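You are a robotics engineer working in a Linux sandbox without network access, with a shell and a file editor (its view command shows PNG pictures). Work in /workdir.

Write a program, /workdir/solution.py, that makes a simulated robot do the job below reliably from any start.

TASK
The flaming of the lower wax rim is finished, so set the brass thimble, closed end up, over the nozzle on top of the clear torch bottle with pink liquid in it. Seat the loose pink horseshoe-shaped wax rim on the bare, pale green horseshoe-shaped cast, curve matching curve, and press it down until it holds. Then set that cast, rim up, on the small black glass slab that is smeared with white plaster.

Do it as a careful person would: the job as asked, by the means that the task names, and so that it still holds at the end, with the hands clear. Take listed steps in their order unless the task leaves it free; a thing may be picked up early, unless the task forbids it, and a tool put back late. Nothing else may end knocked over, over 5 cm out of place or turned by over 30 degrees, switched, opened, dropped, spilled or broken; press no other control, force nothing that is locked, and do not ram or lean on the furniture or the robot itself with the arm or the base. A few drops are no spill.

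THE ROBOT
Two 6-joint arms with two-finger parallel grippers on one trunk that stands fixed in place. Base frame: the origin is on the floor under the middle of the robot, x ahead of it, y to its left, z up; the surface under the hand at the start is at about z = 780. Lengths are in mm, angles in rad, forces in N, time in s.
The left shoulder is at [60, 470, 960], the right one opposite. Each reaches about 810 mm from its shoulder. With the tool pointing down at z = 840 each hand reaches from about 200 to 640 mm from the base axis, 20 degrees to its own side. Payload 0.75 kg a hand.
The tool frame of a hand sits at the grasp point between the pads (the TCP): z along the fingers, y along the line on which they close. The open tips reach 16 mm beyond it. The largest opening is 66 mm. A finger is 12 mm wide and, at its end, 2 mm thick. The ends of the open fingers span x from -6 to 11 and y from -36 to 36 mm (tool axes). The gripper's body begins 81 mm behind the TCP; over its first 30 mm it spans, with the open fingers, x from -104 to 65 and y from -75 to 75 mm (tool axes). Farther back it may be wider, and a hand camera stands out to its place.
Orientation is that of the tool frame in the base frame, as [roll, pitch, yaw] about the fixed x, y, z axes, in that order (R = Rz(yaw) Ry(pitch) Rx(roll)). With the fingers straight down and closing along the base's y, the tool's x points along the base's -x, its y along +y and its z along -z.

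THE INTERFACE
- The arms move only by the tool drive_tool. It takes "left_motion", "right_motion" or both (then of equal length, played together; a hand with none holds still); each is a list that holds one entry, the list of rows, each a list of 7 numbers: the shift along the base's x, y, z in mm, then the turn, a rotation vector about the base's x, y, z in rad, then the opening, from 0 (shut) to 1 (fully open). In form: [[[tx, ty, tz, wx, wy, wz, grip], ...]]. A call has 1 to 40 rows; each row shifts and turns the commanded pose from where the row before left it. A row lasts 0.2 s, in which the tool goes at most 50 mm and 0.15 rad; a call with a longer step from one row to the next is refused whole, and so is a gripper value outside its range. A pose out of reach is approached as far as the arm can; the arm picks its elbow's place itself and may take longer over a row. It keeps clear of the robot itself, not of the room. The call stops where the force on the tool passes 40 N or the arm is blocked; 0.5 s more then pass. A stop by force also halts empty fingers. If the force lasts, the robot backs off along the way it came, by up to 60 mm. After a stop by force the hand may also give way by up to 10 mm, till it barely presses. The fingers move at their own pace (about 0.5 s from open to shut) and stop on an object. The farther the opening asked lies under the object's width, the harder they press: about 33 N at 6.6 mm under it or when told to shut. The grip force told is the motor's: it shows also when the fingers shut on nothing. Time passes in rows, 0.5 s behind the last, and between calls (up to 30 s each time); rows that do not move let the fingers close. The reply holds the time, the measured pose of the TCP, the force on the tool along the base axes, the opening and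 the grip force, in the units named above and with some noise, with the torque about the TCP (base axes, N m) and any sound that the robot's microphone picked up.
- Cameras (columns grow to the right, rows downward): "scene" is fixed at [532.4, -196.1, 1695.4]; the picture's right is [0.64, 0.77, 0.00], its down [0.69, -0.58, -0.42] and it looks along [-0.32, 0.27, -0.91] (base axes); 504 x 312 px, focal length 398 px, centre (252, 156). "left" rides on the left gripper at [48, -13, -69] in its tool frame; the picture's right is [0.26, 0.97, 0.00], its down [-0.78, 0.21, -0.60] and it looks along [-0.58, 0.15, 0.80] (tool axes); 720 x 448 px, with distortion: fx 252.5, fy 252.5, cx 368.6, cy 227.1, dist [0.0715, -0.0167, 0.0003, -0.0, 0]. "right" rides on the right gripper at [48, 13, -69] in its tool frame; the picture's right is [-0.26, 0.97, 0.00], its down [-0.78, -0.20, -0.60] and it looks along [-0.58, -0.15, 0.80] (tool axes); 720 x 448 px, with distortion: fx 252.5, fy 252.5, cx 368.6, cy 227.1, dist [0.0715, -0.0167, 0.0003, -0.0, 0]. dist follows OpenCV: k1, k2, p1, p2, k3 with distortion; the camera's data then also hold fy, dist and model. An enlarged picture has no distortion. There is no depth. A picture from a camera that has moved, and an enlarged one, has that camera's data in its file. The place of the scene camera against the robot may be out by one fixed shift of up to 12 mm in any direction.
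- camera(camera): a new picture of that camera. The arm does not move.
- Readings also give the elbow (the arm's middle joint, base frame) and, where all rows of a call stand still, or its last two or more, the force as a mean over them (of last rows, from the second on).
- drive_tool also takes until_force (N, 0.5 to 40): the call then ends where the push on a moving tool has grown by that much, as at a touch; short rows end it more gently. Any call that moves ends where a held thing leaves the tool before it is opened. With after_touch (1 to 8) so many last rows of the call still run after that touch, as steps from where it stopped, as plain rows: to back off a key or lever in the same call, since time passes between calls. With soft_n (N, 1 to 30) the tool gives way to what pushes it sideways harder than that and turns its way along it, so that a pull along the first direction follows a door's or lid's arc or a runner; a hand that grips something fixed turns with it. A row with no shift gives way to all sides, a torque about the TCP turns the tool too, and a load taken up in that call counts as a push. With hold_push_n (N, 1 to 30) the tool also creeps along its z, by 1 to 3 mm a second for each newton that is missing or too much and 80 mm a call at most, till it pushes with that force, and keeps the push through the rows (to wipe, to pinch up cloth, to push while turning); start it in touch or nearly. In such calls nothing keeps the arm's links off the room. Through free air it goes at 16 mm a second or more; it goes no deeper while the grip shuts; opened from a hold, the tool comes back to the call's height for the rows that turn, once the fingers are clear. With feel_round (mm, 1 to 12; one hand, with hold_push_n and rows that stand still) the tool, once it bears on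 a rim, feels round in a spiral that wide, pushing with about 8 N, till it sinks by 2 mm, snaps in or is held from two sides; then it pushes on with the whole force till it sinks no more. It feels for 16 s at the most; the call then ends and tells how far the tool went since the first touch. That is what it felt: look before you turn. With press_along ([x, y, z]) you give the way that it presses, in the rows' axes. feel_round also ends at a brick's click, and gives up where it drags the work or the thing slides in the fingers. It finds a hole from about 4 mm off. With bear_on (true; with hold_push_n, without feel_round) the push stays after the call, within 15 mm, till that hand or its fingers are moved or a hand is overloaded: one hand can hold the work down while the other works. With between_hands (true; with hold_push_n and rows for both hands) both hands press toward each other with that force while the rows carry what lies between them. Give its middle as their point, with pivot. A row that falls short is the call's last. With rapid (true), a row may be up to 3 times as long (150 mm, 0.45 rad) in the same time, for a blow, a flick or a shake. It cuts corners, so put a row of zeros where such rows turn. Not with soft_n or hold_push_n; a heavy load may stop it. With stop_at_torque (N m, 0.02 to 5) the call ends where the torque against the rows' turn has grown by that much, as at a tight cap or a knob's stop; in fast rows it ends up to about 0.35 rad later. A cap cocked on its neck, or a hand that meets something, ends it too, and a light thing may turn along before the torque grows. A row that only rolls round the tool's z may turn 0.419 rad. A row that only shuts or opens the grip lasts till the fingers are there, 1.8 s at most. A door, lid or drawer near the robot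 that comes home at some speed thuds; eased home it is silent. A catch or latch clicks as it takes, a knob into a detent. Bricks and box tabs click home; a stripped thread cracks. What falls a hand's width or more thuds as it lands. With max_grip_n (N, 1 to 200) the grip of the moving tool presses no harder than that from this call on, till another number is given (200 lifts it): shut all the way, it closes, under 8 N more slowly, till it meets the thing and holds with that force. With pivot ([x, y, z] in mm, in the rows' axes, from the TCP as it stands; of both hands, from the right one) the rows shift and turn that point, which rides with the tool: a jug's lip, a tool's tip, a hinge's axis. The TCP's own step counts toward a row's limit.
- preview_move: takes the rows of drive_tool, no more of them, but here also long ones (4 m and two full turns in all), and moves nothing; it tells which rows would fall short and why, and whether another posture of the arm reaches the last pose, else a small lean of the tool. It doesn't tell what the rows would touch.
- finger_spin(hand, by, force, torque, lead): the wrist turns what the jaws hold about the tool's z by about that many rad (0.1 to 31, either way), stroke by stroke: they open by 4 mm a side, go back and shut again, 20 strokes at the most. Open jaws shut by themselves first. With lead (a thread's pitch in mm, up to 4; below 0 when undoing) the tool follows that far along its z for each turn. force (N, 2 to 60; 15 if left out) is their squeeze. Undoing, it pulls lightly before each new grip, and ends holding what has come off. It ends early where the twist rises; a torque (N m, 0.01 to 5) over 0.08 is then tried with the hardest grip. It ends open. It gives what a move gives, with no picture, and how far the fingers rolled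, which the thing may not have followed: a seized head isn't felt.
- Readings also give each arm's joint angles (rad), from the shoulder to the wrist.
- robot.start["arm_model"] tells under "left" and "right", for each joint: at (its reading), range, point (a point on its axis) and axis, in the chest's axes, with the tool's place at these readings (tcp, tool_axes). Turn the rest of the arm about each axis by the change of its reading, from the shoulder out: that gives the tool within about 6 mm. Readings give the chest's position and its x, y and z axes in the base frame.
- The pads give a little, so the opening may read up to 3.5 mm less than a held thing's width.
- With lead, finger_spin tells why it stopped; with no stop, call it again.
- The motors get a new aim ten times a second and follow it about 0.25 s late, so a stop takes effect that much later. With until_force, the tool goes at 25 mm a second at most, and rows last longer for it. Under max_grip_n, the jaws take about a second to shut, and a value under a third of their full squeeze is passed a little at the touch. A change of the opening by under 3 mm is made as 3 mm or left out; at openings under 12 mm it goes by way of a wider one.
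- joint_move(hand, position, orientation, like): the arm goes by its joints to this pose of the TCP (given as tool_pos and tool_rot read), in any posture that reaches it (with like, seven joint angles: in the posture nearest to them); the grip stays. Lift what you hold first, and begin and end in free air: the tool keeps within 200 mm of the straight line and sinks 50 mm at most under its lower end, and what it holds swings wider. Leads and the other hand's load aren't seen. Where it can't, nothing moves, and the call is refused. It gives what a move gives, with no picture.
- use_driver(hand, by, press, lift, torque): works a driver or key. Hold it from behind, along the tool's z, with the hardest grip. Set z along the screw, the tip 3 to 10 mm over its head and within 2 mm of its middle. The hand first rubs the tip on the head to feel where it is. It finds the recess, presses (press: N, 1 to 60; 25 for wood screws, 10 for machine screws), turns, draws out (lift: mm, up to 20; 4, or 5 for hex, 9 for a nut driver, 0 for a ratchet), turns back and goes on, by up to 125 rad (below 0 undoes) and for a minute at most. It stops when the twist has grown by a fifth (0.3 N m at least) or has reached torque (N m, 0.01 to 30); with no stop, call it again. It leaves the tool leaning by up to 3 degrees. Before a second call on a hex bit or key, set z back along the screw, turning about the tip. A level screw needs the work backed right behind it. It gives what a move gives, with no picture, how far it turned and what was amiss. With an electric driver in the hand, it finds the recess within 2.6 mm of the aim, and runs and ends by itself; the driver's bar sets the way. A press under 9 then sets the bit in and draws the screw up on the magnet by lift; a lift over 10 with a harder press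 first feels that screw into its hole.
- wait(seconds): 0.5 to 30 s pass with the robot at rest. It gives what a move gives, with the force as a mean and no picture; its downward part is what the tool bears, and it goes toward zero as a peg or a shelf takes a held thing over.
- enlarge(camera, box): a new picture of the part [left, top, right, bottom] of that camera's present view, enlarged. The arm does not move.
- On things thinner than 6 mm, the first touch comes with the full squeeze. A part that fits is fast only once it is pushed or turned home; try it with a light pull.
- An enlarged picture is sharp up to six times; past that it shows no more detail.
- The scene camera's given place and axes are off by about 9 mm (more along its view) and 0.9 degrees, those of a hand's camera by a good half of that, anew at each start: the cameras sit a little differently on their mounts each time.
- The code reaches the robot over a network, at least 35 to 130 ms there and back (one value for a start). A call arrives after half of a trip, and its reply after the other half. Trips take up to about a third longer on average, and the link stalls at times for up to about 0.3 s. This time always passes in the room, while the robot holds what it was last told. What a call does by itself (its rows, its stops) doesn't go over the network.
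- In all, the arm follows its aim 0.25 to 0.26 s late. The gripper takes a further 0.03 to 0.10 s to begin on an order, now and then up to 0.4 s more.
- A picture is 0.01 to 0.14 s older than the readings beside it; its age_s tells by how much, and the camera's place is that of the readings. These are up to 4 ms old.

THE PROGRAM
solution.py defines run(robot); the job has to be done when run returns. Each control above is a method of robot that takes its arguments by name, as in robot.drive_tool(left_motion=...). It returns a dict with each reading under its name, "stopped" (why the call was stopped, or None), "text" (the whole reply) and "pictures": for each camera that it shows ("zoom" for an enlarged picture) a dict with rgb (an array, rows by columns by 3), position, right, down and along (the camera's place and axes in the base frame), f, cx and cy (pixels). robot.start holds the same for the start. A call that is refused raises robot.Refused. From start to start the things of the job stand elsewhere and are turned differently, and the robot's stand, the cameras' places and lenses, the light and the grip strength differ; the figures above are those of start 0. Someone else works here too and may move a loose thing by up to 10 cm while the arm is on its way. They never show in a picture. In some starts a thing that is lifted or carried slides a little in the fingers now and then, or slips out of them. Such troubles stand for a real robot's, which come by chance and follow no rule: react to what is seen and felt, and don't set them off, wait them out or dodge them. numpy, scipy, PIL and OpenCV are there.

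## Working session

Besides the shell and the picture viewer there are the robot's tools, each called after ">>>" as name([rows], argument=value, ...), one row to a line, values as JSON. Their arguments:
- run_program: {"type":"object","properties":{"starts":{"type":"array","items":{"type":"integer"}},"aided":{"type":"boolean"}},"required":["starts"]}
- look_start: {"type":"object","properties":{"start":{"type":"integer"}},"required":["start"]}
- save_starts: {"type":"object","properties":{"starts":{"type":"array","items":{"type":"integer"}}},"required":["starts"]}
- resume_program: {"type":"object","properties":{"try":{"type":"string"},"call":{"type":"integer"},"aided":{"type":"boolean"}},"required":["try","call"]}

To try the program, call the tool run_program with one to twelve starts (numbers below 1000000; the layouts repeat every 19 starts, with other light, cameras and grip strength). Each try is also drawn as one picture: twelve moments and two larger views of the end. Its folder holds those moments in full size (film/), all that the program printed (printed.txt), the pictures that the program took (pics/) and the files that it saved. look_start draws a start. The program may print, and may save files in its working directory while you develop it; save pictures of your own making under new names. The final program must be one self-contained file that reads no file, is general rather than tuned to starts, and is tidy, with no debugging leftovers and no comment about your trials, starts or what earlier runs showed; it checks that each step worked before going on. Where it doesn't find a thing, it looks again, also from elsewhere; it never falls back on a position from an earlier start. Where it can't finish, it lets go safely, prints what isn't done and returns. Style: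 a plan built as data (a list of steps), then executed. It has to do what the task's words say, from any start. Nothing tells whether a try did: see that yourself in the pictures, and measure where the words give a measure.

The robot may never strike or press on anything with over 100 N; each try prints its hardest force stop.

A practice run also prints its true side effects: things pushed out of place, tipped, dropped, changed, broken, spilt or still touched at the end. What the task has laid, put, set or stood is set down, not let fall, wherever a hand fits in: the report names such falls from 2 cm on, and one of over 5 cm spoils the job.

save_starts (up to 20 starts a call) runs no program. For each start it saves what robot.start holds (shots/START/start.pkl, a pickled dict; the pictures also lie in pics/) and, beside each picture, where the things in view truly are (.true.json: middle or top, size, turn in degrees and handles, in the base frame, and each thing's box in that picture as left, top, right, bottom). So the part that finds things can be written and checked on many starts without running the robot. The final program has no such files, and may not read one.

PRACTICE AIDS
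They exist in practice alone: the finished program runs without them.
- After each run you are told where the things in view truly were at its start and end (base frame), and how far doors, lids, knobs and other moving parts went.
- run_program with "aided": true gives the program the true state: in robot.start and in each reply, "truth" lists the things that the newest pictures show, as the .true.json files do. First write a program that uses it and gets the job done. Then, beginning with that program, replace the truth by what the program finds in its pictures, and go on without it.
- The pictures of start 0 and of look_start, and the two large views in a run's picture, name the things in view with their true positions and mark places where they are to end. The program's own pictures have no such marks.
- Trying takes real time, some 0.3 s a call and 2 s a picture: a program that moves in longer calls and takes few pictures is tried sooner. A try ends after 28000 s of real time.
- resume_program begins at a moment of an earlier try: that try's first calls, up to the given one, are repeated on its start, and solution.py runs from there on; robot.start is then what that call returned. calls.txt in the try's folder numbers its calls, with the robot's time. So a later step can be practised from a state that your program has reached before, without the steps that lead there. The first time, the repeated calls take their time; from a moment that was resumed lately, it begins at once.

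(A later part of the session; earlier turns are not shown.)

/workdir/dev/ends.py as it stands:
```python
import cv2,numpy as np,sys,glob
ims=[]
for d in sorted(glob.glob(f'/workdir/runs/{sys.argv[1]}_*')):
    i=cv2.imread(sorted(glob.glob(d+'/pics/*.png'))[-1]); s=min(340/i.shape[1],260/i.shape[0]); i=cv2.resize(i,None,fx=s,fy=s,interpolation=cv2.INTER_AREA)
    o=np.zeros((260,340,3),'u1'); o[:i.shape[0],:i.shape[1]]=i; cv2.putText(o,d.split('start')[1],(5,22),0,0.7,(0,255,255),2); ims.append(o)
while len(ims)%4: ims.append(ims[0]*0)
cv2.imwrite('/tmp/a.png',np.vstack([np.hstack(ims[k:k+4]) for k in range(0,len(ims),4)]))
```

>>> run_program(starts=[360,361,362,363,364,365,366,367,368,369,370,371])

```text
start 360: the program ran to its end; ended at 126 s after 90 calls; force stops 0; side effects: none; picture: runs/061_start360/film.png
truly, at the start (base frame, mm): tall snuffing thimble middle [254.0, 46.0, 797.0], turned 32.0 degrees; torch head middle [447.0, -186.0, 916.0], turned 89.0 degrees; lower jaw cast middle [284.0, 136.0, 791.0], turned 18.0 degrees; mixing slab middle [461.0, 71.0, 782.0], turned 1.0 degrees; lower wax rim middle [344.0, 20.0, 790.0], turned -90.0 degrees; alcohol torch middle [447.0, -186.0, 843.0], turned 89.0 degrees; plaster lump middle [495.0, 96.0, 789.0], turned 4.0 degrees; hot rim plate middle [570.0, -134.0, 789.0], turned -87.0 degrees
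truly, at the end (base frame, mm): tall snuffing thimble middle [445.0, -186.0, 926.0], turned -56.0 degrees; torch head middle [447.0, -186.0, 916.0], turned 89.0 degrees; lower jaw cast middle [450.0, 57.0, 796.0], turned 61.0 degrees; mixing slab middle [461.0, 71.0, 782.0], turned 1.0 degrees; alcohol torch middle [447.0, -186.0, 843.0], turned 89.0 degrees; sponge middle [555.0, -350.0, 796.0]; lower wax rim middle [455.0, 55.0, 809.0], turned 60.0 degrees; plaster lump middle [495.0, 96.0, 789.0], turned 4.0 degrees
truly, parts that move: curing box door turns from 0 (shut) to 115 (open) degrees: 0 at the start, 0 to 0 on the way, 0 at the end; start button slides from 0 (shut) to 3 (open) mm: -0 at the start, -0 to -0 on the way, -0 at the end; top drawer slides from 0 (shut) to 320 (open) mm: 0 at the start, 0 to 0 on the way, 0 at the end; tooth box lid turns from 0 (shut) to 170 (open) degrees: -0 at the start, -0 to -0 on the way, -0 at the end; tooth box lid turns from 0 (shut) to 170 (open) degrees: -0 at the start, -0 to -0 on the way, -0 at the end; tooth box lid turns from 0 (shut) to 170 (open) degrees: -0 at the start, -0 to -0 on the way, -0 at the end

start 361: the program ran to its end; ended at 125 s after 87 calls; force stops 0; side effects: none; picture: runs/061_start361/film.png
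truly, at the start (base frame, mm): tall snuffing thimble middle [325.0, -228.0, 797.0], turned -35.0 degrees; torch head middle [473.0, -75.0, 916.0], turned 21.0 degrees; lower jaw cast middle [295.0, 145.0, 791.0], turned -15.0 degrees; mixing slab middle [476.0, 79.0, 782.0], turned 144.0 degrees; lower wax rim middle [344.0, 20.0, 790.0], turned -90.0 degrees; plaster lump middle [434.0, 79.0, 789.0], turned 147.0 degrees; alcohol torch middle [473.0, -75.0, 843.0], turned 21.0 degrees; hot rim plate middle [570.0, -134.0, 789.0], turned -87.0 degrees
truly, at the end (base frame, mm): tall snuffing thimble middle [471.0, -76.0, 926.0], turned -162.0 degrees; torch head middle [473.0, -75.0, 916.0], turned 21.0 degrees; lower jaw cast middle [505.0, 75.0, 796.0], turned 69.0 degrees; mixing slab middle [476.0, 79.0, 782.0], turned 144.0 degrees; alcohol torch middle [473.0, -75.0, 843.0], turned 21.0 degrees; sponge middle [555.0, -350.0, 796.0]; plaster lump middle [434.0, 79.0, 789.0], turned 147.0 degrees
truly, parts that move: curing box door turns from 0 (shut) to 115 (open) degrees: 0 at the start, 0 to 0 on the way, 0 at the end; start button slides from 0 (shut) to 3 (open) mm: -0 at the start, -0 to -0 on the way, -0 at the end; middle drawer slides from 0 (shut) to 320 (open) mm: 0 at the start, 0 to 0 on the way, 0 at the end; dial turns from 0 (shut) to 355 (open) degrees: 0 at the start, 0 to 0 on the way, 0 at the end; tooth box lid turns from 0 (shut) to 170 (open) degrees: -0 at the start, -0 to -0 on the way, -0 at the end; tooth box lid turns from 0 (shut) to 170 (open) degrees: -0 at the start, -0 to -0 on the way, -0 at the end; tooth box lid turns from 0 (shut) to 170 (open) degrees: -0 at the start, -0 to -0 on the way, -0 at the end; tooth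 box lid turns from 0 (shut) to 170 (open) degrees: -0 at the start, -0 to -0 on the way, -0 at the end

start 362: the program ran to its end; ended at 144 s after 98 calls; force stops 0; side effects: none; picture: runs/061_start362/film.png
truly, at the start (base frame, mm): tall snuffing thimble middle [406.0, -63.0, 797.0], turned 179.0 degrees; torch head middle [523.0, 46.0, 916.0], turned 26.0 degrees; lower jaw cast middle [321.0, 214.0, 791.0], turned 102.0 degrees; mixing slab middle [527.0, 168.0, 782.0], turned -154.0 degrees; lower wax rim middle [394.0, 70.0, 790.0], turned -90.0 degrees; alcohol torch middle [523.0, 46.0, 843.0], turned 26.0 degrees; plaster lump middle [507.0, 130.0, 789.0], turned -151.0 degrees; hot rim plate middle [620.0, -84.0, 789.0], turned -87.0 degrees
truly, at the end (base frame, mm): tall snuffing thimble middle [523.0, 45.0, 926.0], turned 160.0 degrees; torch head middle [523.0, 46.0, 916.0], turned 26.0 degrees; lower jaw cast middle [555.0, 177.0, 796.0], turned 56.0 degrees; mixing slab middle [527.0, 168.0, 782.0], turned -154.0 degrees; plaster lump middle [507.0, 130.0, 789.0], turned -151.0 degrees; lower wax rim middle [560.0, 174.0, 809.0], turned 56.0 degrees; sponge middle [605.0, -300.0, 796.0]
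truly, parts that move: top drawer slides from 0 (shut) to 320 (open) mm: 0 at the start, 0 to 0 on the way, 0 at the end; tooth box lid turns from 0 (shut) to 170 (open) degrees: -0 at the start, -0 to -0 on the way, -0 at the end; tooth box lid turns from 0 (shut) to 170 (open) degrees: -0 at the start, -0 to -0 on the way, -0 at the end; tooth box lid turns from 0 (shut) to 170 (open) degrees: -0 at the start, -0 to -0 on the way, -0 at the end; tooth box lid turns from 0 (shut) to 170 (open) degrees: -0 at the start, -0 to -0 on the way, -0 at the end; pliers handle turns from 0 (shut) to -22 (open) degrees: 0 at the start, 0 to 0 on the way, 0 at the end
the thimble is not where it was

start 363: the program ran to its end; ended at 116 s after 85 calls; force stops 0; side effects: none; picture: runs/061_start363/film.png
truly, at the start (base frame, mm): tall snuffing thimble middle [437.0, 7.0, 797.0], turned 104.0 degrees; torch head middle [351.0, -140.0, 916.0], turned 95.0 degrees; lower jaw cast middle [334.0, 252.0, 791.0], turned 36.0 degrees; mixing slab middle [468.0, 109.0, 782.0], turned 80.0 degrees; alcohol torch middle [351.0, -140.0, 843.0], turned 95.0 degrees; lower wax rim middle [344.0, 20.0, 790.0], turned -90.0 degrees; plaster lump middle [449.0, 147.0, 789.0], turned 83.0 degrees; hot rim plate middle [570.0, -134.0, 789.0], turned -87.0 degrees
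truly, at the end (base frame, mm): tall snuffing thimble middle [349.0, -139.0, 926.0], turned 77.0 degrees; torch head middle [351.0, -140.0, 916.0], turned 95.0 degrees; lower jaw cast middle [476.0, 77.0, 796.0], turned 50.0 degrees; mixing slab middle [468.0, 109.0, 782.0], turned 80.0 degrees; alcohol torch middle [351.0, -140.0, 843.0], turned 95.0 degrees; plaster lump middle [449.0, 147.0, 789.0], turned 83.0 degrees; sponge middle [555.0, -350.0, 796.0]; lower wax rim middle [480.0, 73.0, 809.0], turned 49.0 degrees
truly, parts that move: tooth box lid turns from 0 (shut) to 170 (open) degrees: -0 at the start, -0 to -0 on the way, -0 at the end; tooth box lid turns from 0 (shut) to 170 (open) degrees: -0 at the start, -0 to -0 on the way, -0 at the end; tooth box lid turns from 0 (shut) to 170 (open) degrees: -0 at the start, -0 to -0 on the way, -0 at the end; curing box door turns from 0 (shut) to 115 (open) degrees: 0 at the start, 0 to 0 on the way, 0 at the end; pliers handle turns from 0 (shut) to -22 (open) degrees: 0 at the start, 0 to 0 on the way, 0 at the end

start 364: the program ran to its end; ended at 146 s after 109 calls; force stops 0; side effects: none; picture: runs/061_start364/film.png
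truly, at the start (base frame, mm): tall snuffing thimble middle [314.0, -157.0, 797.0], turned -54.0 degrees; torch head middle [441.0, -11.0, 916.0], turned 86.0 degrees; lower jaw cast middle [347.0, 173.0, 791.0], turned -15.0 degrees; mixing slab middle [490.0, 117.0, 782.0], turned -38.0 degrees; lower wax rim middle [344.0, 20.0, 790.0], turned -90.0 degrees; alcohol torch middle [441.0, -11.0, 843.0], turned 86.0 degrees; plaster lump middle [532.0, 115.0, 789.0], turned -35.0 degrees; hot rim plate middle [570.0, -134.0, 789.0], turned -87.0 degrees
truly, at the end (base frame, mm): tall snuffing thimble middle [442.0, -10.0, 926.0], turned 46.0 degrees; torch head middle [441.0, -11.0, 916.0], turned 86.0 degrees; lower jaw cast middle [467.0, 121.0, 796.0], turned 52.0 degrees; mixing slab middle [490.0, 117.0, 782.0], turned -38.0 degrees; lower wax rim middle [472.0, 118.0, 809.0], turned 52.0 degrees; sponge middle [555.0, -350.0, 796.0]; alcohol torch middle [441.0, -11.0, 843.0], turned 86.0 degrees
truly, parts that move: tooth box lid turns from 0 (shut) to 170 (open) degrees: -0 at the start, -0 to -0 on the way, -0 at the end; tooth box lid turns from 0 (shut) to 170 (open) degrees: -0 at the start, -0 to -0 on the way, -0 at the end; tooth box lid turns from 0 (shut) to 170 (open) degrees: -0 at the start, -0 to -0 on the way, -0 at the end; pliers handle turns from 0 (shut) to -22 (open) degrees: 0 at the start, 0 to 0 on the way, 0 at the end; tooth box lid turns from 0 (shut) to 170 (open) degrees: -0 at the start, -0 to -0 on the way, -0 at the end; tooth box lid turns from 0 (shut) to 170 (open) degrees: -0 at the start, -0 to -0 on the way, -0 at the end

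start 365: the program ran to its end; ended at 131 s after 89 calls; force stops 0; side effects: none; picture: runs/061_start365/film.png
truly, at the start (base frame, mm): tall snuffing thimble middle [381.0, -140.0, 797.0], turned 137.0 degrees; torch head middle [442.0, -58.0, 916.0], turned 113.0 degrees; lower jaw cast middle [359.0, 186.0, 791.0], turned -112.0 degrees; mixing slab middle [509.0, 83.0, 782.0], turned 101.0 degrees; alcohol torch middle [442.0, -58.0, 843.0], turned 113.0 degrees; lower wax rim middle [344.0, 20.0, 790.0], turned -90.0 degrees; plaster lump middle [478.0, 112.0, 789.0], turned 104.0 degrees; hot rim plate middle [570.0, -134.0, 789.0], turned -87.0 degrees
truly, at the end (base frame, mm): tall snuffing thimble middle [442.0, -57.0, 926.0], turned 79.0 degrees; torch head middle [442.0, -58.0, 916.0], turned 113.0 degrees; lower jaw cast middle [524.0, 64.0, 796.0], turned 41.0 degrees; mixing slab middle [509.0, 83.0, 782.0], turned 101.0 degrees; alcohol torch middle [442.0, -58.0, 843.0], turned 113.0 degrees; sponge middle [555.0, -350.0, 796.0]; plaster lump middle [478.0, 112.0, 789.0], turned 104.0 degrees
truly, parts that move: curing box door turns from 0 (shut) to 115 (open) degrees: 0 at the start, 0 to 0 on the way, 0 at the end; start button slides from 0 (shut) to 3 (open) mm: -0 at the start, -0 to -0 on the way, -0 at the end; kitchen scale tare button slides from 0 (shut) to 2 (open) mm: -0 at the start, -0 to -0 on the way, -0 at the end; tooth box lid turns from 0 (shut) to 170 (open) degrees: -0 at the start, -0 to -0 on the way, -0 at the end; tooth box lid turns from 0 (shut) to 170 (open) degrees: -0 at the start, -0 to -0 on the way, -0 at the end; tooth box lid turns from 0 (shut) to 170 (open) degrees: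 -0 at the start, -0 to -0 on the way, -0 at the end; tooth box lid turns from 0 (shut) to 170 (open) degrees: -0 at the start, -0 to -0 on the way, -0 at the end; tooth box lid turns from 0 (shut) to 170 (open) degrees: -0 at the start, -0 to -0 on the way, -0 at the end

start 366: the program ran to its end; ended at 131 s after 89 calls; force stops 0; side effects: none; picture: runs/061_start366/film.png
truly, at the start (base frame, mm): tall snuffing thimble middle [251.0, -69.0, 797.0], turned -23.0 degrees; torch head middle [466.0, -72.0, 916.0], turned -44.0 degrees; lower jaw cast middle [287.0, 270.0, 791.0], turned -82.0 degrees; mixing slab middle [474.0, 124.0, 782.0], turned 29.0 degrees; alcohol torch middle [466.0, -72.0, 843.0], turned -44.0 degrees; lower wax rim middle [344.0, 70.0, 790.0], turned -90.0 degrees; plaster lump middle [491.0, 163.0, 789.0], turned 32.0 degrees; hot rim plate middle [570.0, -84.0, 789.0], turned -87.0 degrees
truly, at the end (base frame, mm): tall snuffing thimble middle [463.0, -75.0, 926.0], turned -130.0 degrees; torch head middle [466.0, -72.0, 916.0], turned -44.0 degrees; lower jaw cast middle [449.0, 111.0, 796.0], turned -121.0 degrees; mixing slab middle [474.0, 124.0, 782.0], turned 30.0 degrees; lower wax rim middle [444.0, 114.0, 809.0], turned -121.0 degrees; plaster lump middle [491.0, 163.0, 789.0], turned 33.0 degrees; alcohol torch middle [466.0, -72.0, 843.0], turned -44.0 degrees; sponge middle [555.0, -300.0, 796.0]
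truly, parts that move: curing box door turns from 0 (shut) to 115 (open) degrees: 0 at the start, 0 to 0 on the way, 0 at the end; start button slides from 0 (shut) to 3 (open) mm: -0 at the start, -0 to -0 on the way, -0 at the end; dial turns from 0 (shut) to 355 (open) degrees: 0 at the start, 0 to 0 on the way, 0 at the end; tooth box lid turns from 0 (shut) to 170 (open) degrees: -0 at the start, -0 to -0 on the way, -0 at the end; tooth box lid turns from 0 (shut) to 170 (open) degrees: -0 at the start, -0 to -0 on the way, -0 at the end; tooth box lid turns from 0 (shut) to 170 (open) degrees: -0 at the start, -0 to -0 on the way, -0 at the end; pliers handle turns from 0 (shut) to -22 (open) degrees: 0 at the start, 0 to 0 on the way, 0 at the end
the thimble is not where it was

start 367: the program ran to its end; ended at 116 s after 86 calls; force stops 0; side effects: none; picture: runs/061_start367/film.png
truly, at the start (base frame, mm): tall snuffing thimble middle [279.0, 17.0, 797.0], turned -81.0 degrees; torch head middle [480.0, -85.0, 916.0], turned -172.0 degrees; lower jaw cast middle [362.0, 164.0, 791.0], turned 142.0 degrees; mixing slab middle [505.0, 125.0, 782.0], turned 33.0 degrees; lower wax rim middle [344.0, 20.0, 790.0], turned -90.0 degrees; alcohol torch middle [480.0, -85.0, 843.0], turned -172.0 degrees; plaster lump middle [520.0, 164.0, 789.0], turned 36.0 degrees; hot rim plate middle [570.0, -134.0, 789.0], turned -87.0 degrees
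truly, at the end (base frame, mm): tall snuffing thimble middle [479.0, -85.0, 926.0], turned -31.0 degrees; torch head middle [480.0, -85.0, 916.0], turned -172.0 degrees; lower jaw cast middle [483.0, 111.0, 796.0], turned -132.0 degrees; mixing slab middle [505.0, 125.0, 782.0], turned 33.0 degrees; lower wax rim middle [480.0, 115.0, 809.0], turned -133.0 degrees; alcohol torch middle [480.0, -85.0, 843.0], turned -172.0 degrees; sponge middle [555.0, -350.0, 796.0]; plaster lump middle [520.0, 164.0, 789.0], turned 36.0 degrees
truly, parts that move: curing box door turns from 0 (shut) to 115 (open) degrees: 0 at the start, 0 to 0 on the way, 0 at the end; tooth box lid turns from 0 (shut) to 170 (open) degrees: -0 at the start, -0 to -0 on the way, -0 at the end; tooth box lid turns from 0 (shut) to 170 (open) degrees: -0 at the start, -0 to -0 on the way, -0 at the end; tooth box lid turns from 0 (shut) to 170 (open) degrees: -0 at the start, -0 to -0 on the way, -0 at the end; tooth box lid turns from 0 (shut) to 170 (open) degrees: -0 at the start, -0 to -0 on the way, -0 at the end; pliers handle turns from 0 (shut) to -22 (open) degrees: 0 at the start, 0 to 0 on the way, 0 at the end

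start 368: the program ran to its end; ended at 183 s after 139 calls; force stops 0; side effects: none; picture: runs/061_start368/film.png
truly, at the start (base frame, mm): tall snuffing thimble middle [319.0, -154.0, 797.0], turned -77.0 degrees; torch head middle [406.0, -32.0, 916.0], turned -10.0 degrees; lower jaw cast middle [404.0, 286.0, 791.0], turned 50.0 degrees; mixing slab middle [518.0, 140.0, 782.0], turned 68.0 degrees; alcohol torch middle [406.0, -32.0, 843.0], turned -10.0 degrees; lower wax rim middle [394.0, 70.0, 790.0], turned -90.0 degrees; plaster lump middle [507.0, 181.0, 789.0], turned 71.0 degrees; hot rim plate middle [620.0, -84.0, 789.0], turned -87.0 degrees
truly, at the end (base frame, mm): tall snuffing thimble middle [407.0, -33.0, 926.0], turned -119.0 degrees; lower jaw cast middle [518.0, 108.0, 796.0], turned 37.0 degrees; mixing slab middle [518.0, 140.0, 782.0], turned 68.0 degrees; plaster lump middle [507.0, 181.0, 789.0], turned 71.0 degrees; alcohol torch middle [406.0, -32.0, 843.0], turned -10.0 degrees; lower wax rim middle [521.0, 104.0, 809.0], turned 38.0 degrees
truly, parts that move: top drawer slides from 0 (shut) to 320 (open) mm: 0 at the start, 0 to 0 on the way, 0 at the end; middle drawer slides from 0 (shut) to 320 (open) mm: 0 at the start, 0 to 0 on the way, 0 at the end; curing box door turns from 0 (shut) to 115 (open) degrees: 0 at the start, 0 to 0 on the way, 0 at the end; tooth box lid turns from 0 (shut) to 170 (open) degrees: -0 at the start, -0 to -0 on the way, -0 at the end; tooth box lid turns from 0 (shut) to 170 (open) degrees: -0 at the start, -0 to -0 on the way, -0 at the end; tooth box lid turns from 0 (shut) to 170 (open) degrees: -0 at the start, -0 to -0 on the way, -0 at the end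; pliers handle turns from 0 (shut) to -22 (open) degrees: 0 at the start, 0 to 0 on the way, 0 at the end
stopped in row 3 (left hand): the held thing left the tool; the commanded pose is now the measured one

start 369: the program ran to its end; ended at 120 s after 83 calls; force stops 0; side effects: none; picture: runs/061_start369/film.png
truly, at the start (base frame, mm): tall snuffing thimble middle [340.0, -263.0, 797.0], turned 153.0 degrees; torch head middle [406.0, -211.0, 916.0], turned 79.0 degrees; lower jaw cast middle [302.0, 124.0, 791.0], turned 140.0 degrees; mixing slab middle [496.0, 133.0, 782.0], turned -96.0 degrees; alcohol torch middle [406.0, -211.0, 843.0], turned 79.0 degrees; lower wax rim middle [344.0, -30.0, 790.0], turned -90.0 degrees; sponge middle [555.0, -400.0, 796.0]; hot rim plate middle [570.0, -184.0, 789.0], turned -87.0 degrees; plaster lump middle [518.0, 96.0, 789.0], turned -93.0 degrees; curing box door middle [749.0, -322.0, 850.0], turned to 0.0 degrees (shut 0.0, open 115.0); start button middle [751.0, -408.0, 844.0], slid to -0.0 (shut 0.0, open 3.0); polishing paste bar middle [715.0, -445.0, 789.0], turned -78.0 degrees; kitchen scale tare button middle [554.0, -630.0, 799.0], slid to -0.0 (shut 0.0, open 2.0)
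truly, at the end (base frame, mm): tall snuffing thimble middle [406.0, -210.0, 926.0], turned 89.0 degrees; torch head middle [406.0, -211.0, 916.0], turned 79.0 degrees; lower jaw cast middle [486.0, 163.0, 796.0], turned -125.0 degrees; mixing slab middle [496.0, 133.0, 782.0], turned -96.0 degrees; alcohol torch middle [406.0, -211.0, 843.0], turned 79.0 degrees; lower wax rim middle [482.0, 166.0, 809.0], turned -126.0 degrees; sponge middle [555.0, -400.0, 796.0]; hot rim plate middle [570.0, -184.0, 789.0], turned -87.0 degrees
truly, parts that move: curing box door turns from 0 (shut) to 115 (open) degrees: 0 at the start, 0 to 0 on the way, 0 at the end; start button slides from 0 (shut) to 3 (open) mm: -0 at the start, -0 to -0 on the way, -0 at the end; kitchen scale tare button slides from 0 (shut) to 2 (open) mm: -0 at the start, -0 to -0 on the way, -0 at the end; tooth box lid turns from 0 (shut) to 170 (open) degrees: -0 at the start, -0 to -0 on the way, -0 at the end; pliers handle turns from 0 (shut) to -22 (open) degrees: 0 at the start, 0 to 0 on the way, 0 at the end

start 370: the program ran to its end; ended at 118 s after 88 calls; force stops 0; side effects: none; picture: runs/061_start370/film.png
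truly, at the start (base frame, mm): tall snuffing thimble middle [275.0, -106.0, 797.0], turned -95.0 degrees; torch head middle [426.0, -127.0, 916.0], turned -97.0 degrees; lower jaw cast middle [336.0, 253.0, 791.0], turned -27.0 degrees; mixing slab middle [482.0, 77.0, 782.0], turned 146.0 degrees; alcohol torch middle [426.0, -127.0, 843.0], turned -97.0 degrees; lower wax rim middle [344.0, 20.0, 790.0], turned -90.0 degrees; plaster lump middle [440.0, 75.0, 789.0], turned 149.0 degrees; hot rim plate middle [570.0, -134.0, 789.0], turned -87.0 degrees
truly, at the end (base frame, mm): tall snuffing thimble middle [426.0, -129.0, 926.0], turned -85.0 degrees; torch head middle [426.0, -127.0, 916.0], turned -96.0 degrees; lower jaw cast middle [510.0, 73.0, 796.0], turned 72.0 degrees; mixing slab middle [482.0, 77.0, 782.0], turned 146.0 degrees; alcohol torch middle [426.0, -127.0, 843.0], turned -96.0 degrees; sponge middle [555.0, -350.0, 796.0]; plaster lump middle [440.0, 75.0, 789.0], turned 149.0 degrees
truly, parts that move: curing box door turns from 0 (shut) to 115 (open) degrees: 0 at the start, 0 to 0 on the way, 0 at the end; dial turns from 0 (shut) to 355 (open) degrees: 0 at the start, 0 to 0 on the way, 0 at the end; tooth box lid turns from 0 (shut) to 170 (open) degrees: -0 at the start, -0 to -0 on the way, -0 at the end; tooth box lid turns from 0 (shut) to 170 (open) degrees: -0 at the start, -0 to -0 on the way, -0 at the end; start button slides from 0 (shut) to 3 (open) mm: -0 at the start, -0 to -0 on the way, -0 at the end; tooth box lid turns from 0 (shut) to 170 (open) degrees: -0 at the start, -0 to -0 on the way, -0 at the end; pliers handle turns from 0 (shut) to -22 (open) degrees: 0 at the start, 0 to 0 on the way, 0 at the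 end

start 371: the program ran to its end; ended at 116 s after 85 calls; force stops 0; side effects: none; picture: runs/061_start371/film.png
truly, at the start (base frame, mm): tall snuffing thimble middle [372.0, -84.0, 797.0], turned 132.0 degrees; torch head middle [401.0, -193.0, 916.0], turned 62.0 degrees; lower jaw cast middle [318.0, 251.0, 791.0], turned -13.0 degrees; mixing slab middle [469.0, 158.0, 782.0], turned 137.0 degrees; alcohol torch middle [401.0, -193.0, 843.0], turned 62.0 degrees; lower wax rim middle [344.0, 20.0, 790.0], turned -90.0 degrees; plaster lump middle [427.0, 163.0, 789.0], turned 140.0 degrees; hot rim plate middle [570.0, -134.0, 789.0], turned -87.0 degrees
truly, at the end (base frame, mm): tall snuffing thimble middle [401.0, -195.0, 926.0], turned -170.0 degrees; torch head middle [401.0, -193.0, 916.0], turned 62.0 degrees; lower jaw cast middle [496.0, 150.0, 796.0], turned 62.0 degrees; mixing slab middle [469.0, 158.0, 782.0], turned 137.0 degrees; alcohol torch middle [401.0, -193.0, 843.0], turned 62.0 degrees; plaster lump middle [427.0, 163.0, 789.0], turned 140.0 degrees; lower wax rim middle [501.0, 147.0, 809.0], turned 62.0 degrees; sponge middle [555.0, -350.0, 796.0]
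truly, parts that move: tooth box lid turns from 0 (shut) to 170 (open) degrees: -0 at the start, -0 to -0 on the way, -0 at the end; curing box door turns from 0 (shut) to 115 (open) degrees: 0 at the start, 0 to 0 on the way, 0 at the end; tooth box lid turns from 0 (shut) to 170 (open) degrees: -0 at the start, -0 to -0 on the way, -0 at the end; start button slides from 0 (shut) to 3 (open) mm: -0 at the start, -0 to -0 on the way, -0 at the end; kitchen scale tare button slides from 0 (shut) to 2 (open) mm: -0 at the start, -0 to -0 on the way, -0 at the end; tooth box lid turns from 0 (shut) to 170 (open) degrees: -0 at the start, -0 to -0 on the way, -0 at the end; pliers handle turns from 0 (shut) to -22 (open) degrees: 0 at the start, 0 to 0 on the way, 0 at the end
```

```bash
cd /workdir && diff -q solution.py dev/final_061.py; python3 dev/ends.py 061; ls; ls dev | head -100
```

```text
__pycache__
dev
pics
runs
shots
solution.py
src
start0
_t.py
a1.py
a2.py
a3.py
a4.py
a6.py
a7.py
a8.py
a9.py
again.py
again2.py
aslant.py
ba.py
bend.py
beside.py
blind.py
bundle.pkl
bundle.py
carry.py
carve.py
collect.py
drop.py
e3.py
e4.py
e5.py
e6.py
e7.py
e8.py
ends.py
errfit.py
exp2_head.py
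exp_head.py
faces.py
faces2.py
fault.py
final.py
final_045.py
final_053.py
final_061.py
fing.png
fit2.py
fit_cast.png
fit_rim.png
fitfinger.py
fitshape.py
flip.py
from.sh
grip.py
holds.py
hook.py
kin.py
lay.py
lib.py
m.png
m2.png
mk.sh
mont.py
plate.py
probe.py
pt.py
rel.py
replay.py
seqs.pkl
shapes.pkl
sheet.py
sheet0.png
sheet1.png
show.sh
slab.npy
slips.py
sol_050.py
squirt.py
squirt2.py
squirt3.py
src_v1
src_v10
src_v11
src_v12
src_v13
src_v2
src_v3
src_v4
src_v5
src_v6
src_v7
src_v8
src_v9
stat_rel.py
stat_side.py
stiff.py
stiff2.py
stiff3.py
stiff4.py
stiff5.py
stiff6.py
stuck.py
sub.py
sum.py
t0.py
t_12.py
```

View /tmp/a.png

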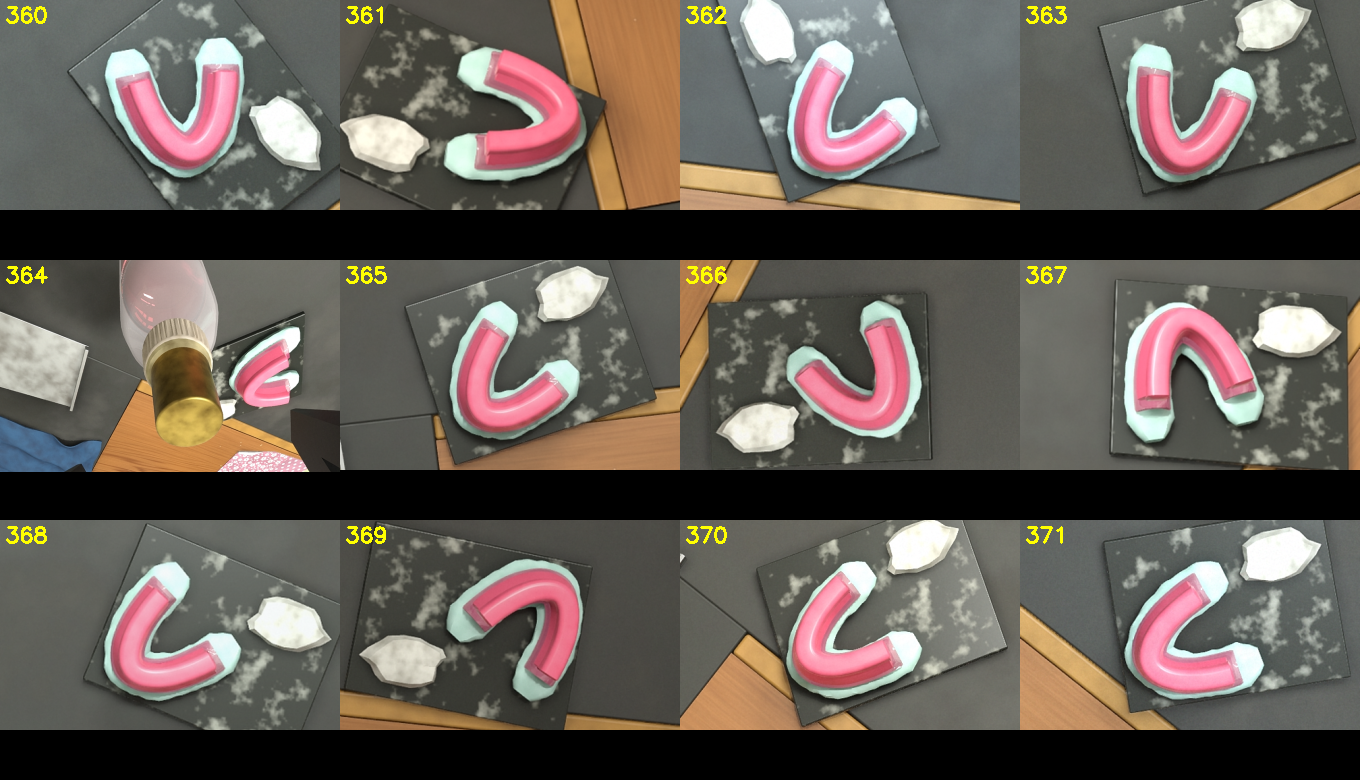

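```bash
cd /workdir && cat dev/ends.py; ls runs | tail -15; ls runs/* | tail -30
```

```text
import cv2,numpy as np,sys,glob
ims=[]
for d in sorted(glob.glob(f'/workdir/runs/{sys.argv[1]}_*')):
    i=cv2.imread(sorted(glob.glob(d+'/pics/*.png'))[-1]); s=min(340/i.shape[1],260/i.shape[0]); i=cv2.resize(i,None,fx=s,fy=s,interpolation=cv2.INTER_AREA)
    o=np.zeros((260,340,3),'u1'); o[:i.shape[0],:i.shape[1]]=i; cv2.putText(o,d.split('start')[1],(5,22),0,0.7,(0,255,255),2); ims.append(o)
while len(ims)%4: ims.append(ims[0]*0)
cv2.imwrite('/tmp/a.png',np.vstack([np.hstack(ims[k:k+4]) for k in range(0,len(ims),4)]))
060_start1008
060_start341
060_start357
061_start360
061_start361
061_start362
061_start363
061_start364
061_start365
061_start366
061_start367
061_start368
061_start369
061_start370
061_start371
calls.txt
film
film.png
pics
printed.txt
solution.py

runs/061_start369:
calls.txt
film
film.png
pics
printed.txt
solution.py

runs/061_start370:
calls.txt
film
film.png
pics
printed.txt
solution.py

runs/061_start371:
calls.txt
film
film.png
pics
printed.txt
solution.py
```

```bash
cd /workdir && cat runs/061_start368/printed.txt; cat runs/061_start368/calls.txt | cut -c1-170 | head -150
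```

```text
stopped in row 3 (left hand): the held thing left the tool; the commanded pose is now the measured one
1 1.6 s enlarge
2 2.5 s enlarge
3 5.7 s enlarge
4 8.8 s enlarge
5 20.0 s enlarge
6 23.2 s drive_tool
7 29.3 s drive_tool
8 29.4 s enlarge
9 30.8 s drive_tool
10 30.9 s enlarge
11 32.3 s drive_tool
12 32.4 s enlarge
13 33.9 s drive_tool
14 35.1 s drive_tool
15 35.1 s enlarge
16 40.5 s drive_tool
17 40.7 s enlarge
18 41.6 s drive_tool
19 41.9 s enlarge
20 42.8 s drive_tool
21 42.9 s enlarge
22 44.0 s drive_tool
23 44.1 s enlarge
24 45.0 s drive_tool
25 45.1 s enlarge
26 46.8 s drive_tool
27 47.8 s drive_tool
28 47.9 s enlarge
29 49.4 s drive_tool
30 51.2 s drive_tool
31 51.3 s enlarge
32 55.9 s drive_tool
33 60.1 s drive_tool
34 60.2 s enlarge
35 61.7 s drive_tool
36 62.9 s drive_tool
37 63.0 s enlarge
38 64.2 s drive_tool
39 64.3 s enlarge
40 65.2 s drive_tool
41 65.3 s enlarge
42 66.8 s drive_tool
43 68.2 s drive_tool
44 70.0 s drive_tool
45 71.6 s drive_tool
46 73.0 s drive_tool
47 73.1 s camera
48 73.2 s camera
49 73.3 s camera
50 80.4 s enlarge
51 85.7 s drive_tool
52 85.8 s enlarge
53 90.5 s drive_tool
54 90.6 s enlarge
55 92.1 s drive_tool
56 92.2 s enlarge
57 93.7 s drive_tool
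58 93.7 s enlarge
59 94.7 s drive_tool
60 94.7 s enlarge
61 96.5 s drive_tool
62 97.9 s drive_tool
63 99.1 s drive_tool
64 99.1 s enlarge
65 101.6 s drive_tool
66 101.7 s enlarge
67 102.8 s drive_tool
68 102.9 s enlarge
69 103.8 s drive_tool
70 103.9 s enlarge
71 105.9 s drive_tool
72 106.9 s drive_tool
73 107.0 s enlarge
74 108.5 s drive_tool
75 110.3 s drive_tool
76 110.4 s enlarge
77 112.0 s drive_tool
78 112.1 s enlarge
79 113.7 s drive_tool
80 115.0 s drive_tool
81 115.1 s enlarge
82 116.7 s drive_tool
83 116.8 s enlarge
84 117.8 s drive_tool
85 117.9 s enlarge
86 118.8 s drive_tool
87 118.9 s enlarge
88 120.4 s drive_tool
89 121.6 s drive_tool
90 121.6 s enlarge
91 130.6 s drive_tool
92 131.9 s drive_tool
93 132.0 s enlarge
94 133.7 s drive_tool
95 133.8 s enlarge
96 134.9 s drive_tool
97 134.9 s enlarge
98 136.2 s drive_tool
99 136.3 s enlarge
100 137.5 s drive_tool
101 137.6 s enlarge
102 138.9 s drive_tool
103 139.9 s drive_tool
104 140.1 s enlarge
105 141.9 s drive_tool
106 142.0 s enlarge
107 143.3 s drive_tool
108 143.3 s enlarge
109 145.3 s drive_tool
110 146.2 s drive_tool
111 147.6 s drive_tool
112 149.4 s drive_tool
113 149.5 s enlarge
114 157.7 s drive_tool
115 157.8 s enlarge
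116 159.4 s drive_tool
117 159.5 s enlarge
118 160.8 s drive_tool
119 160.9 s enlarge
120 162.5 s drive_tool
121 163.7 s drive_tool
122 163.8 s enlarge
123 168.0 s drive_tool
124 168.1 s enlarge
125 169.2 s drive_tool
126 169.3 s enlarge
127 170.4 s drive_tool
128 170.5 s enlarge
129 171.6 s drive_tool
130 171.6 s enlarge
131 173.4 s drive_tool
132 174.4 s drive_tool
133 174.5 s enlarge
134 176.2 s drive_tool
135 178.0 s drive_tool
136 178.1 s enlarge
137 182.8 s drive_tool
138 182.9 s enlarge
139 183.3 s enlarge
```

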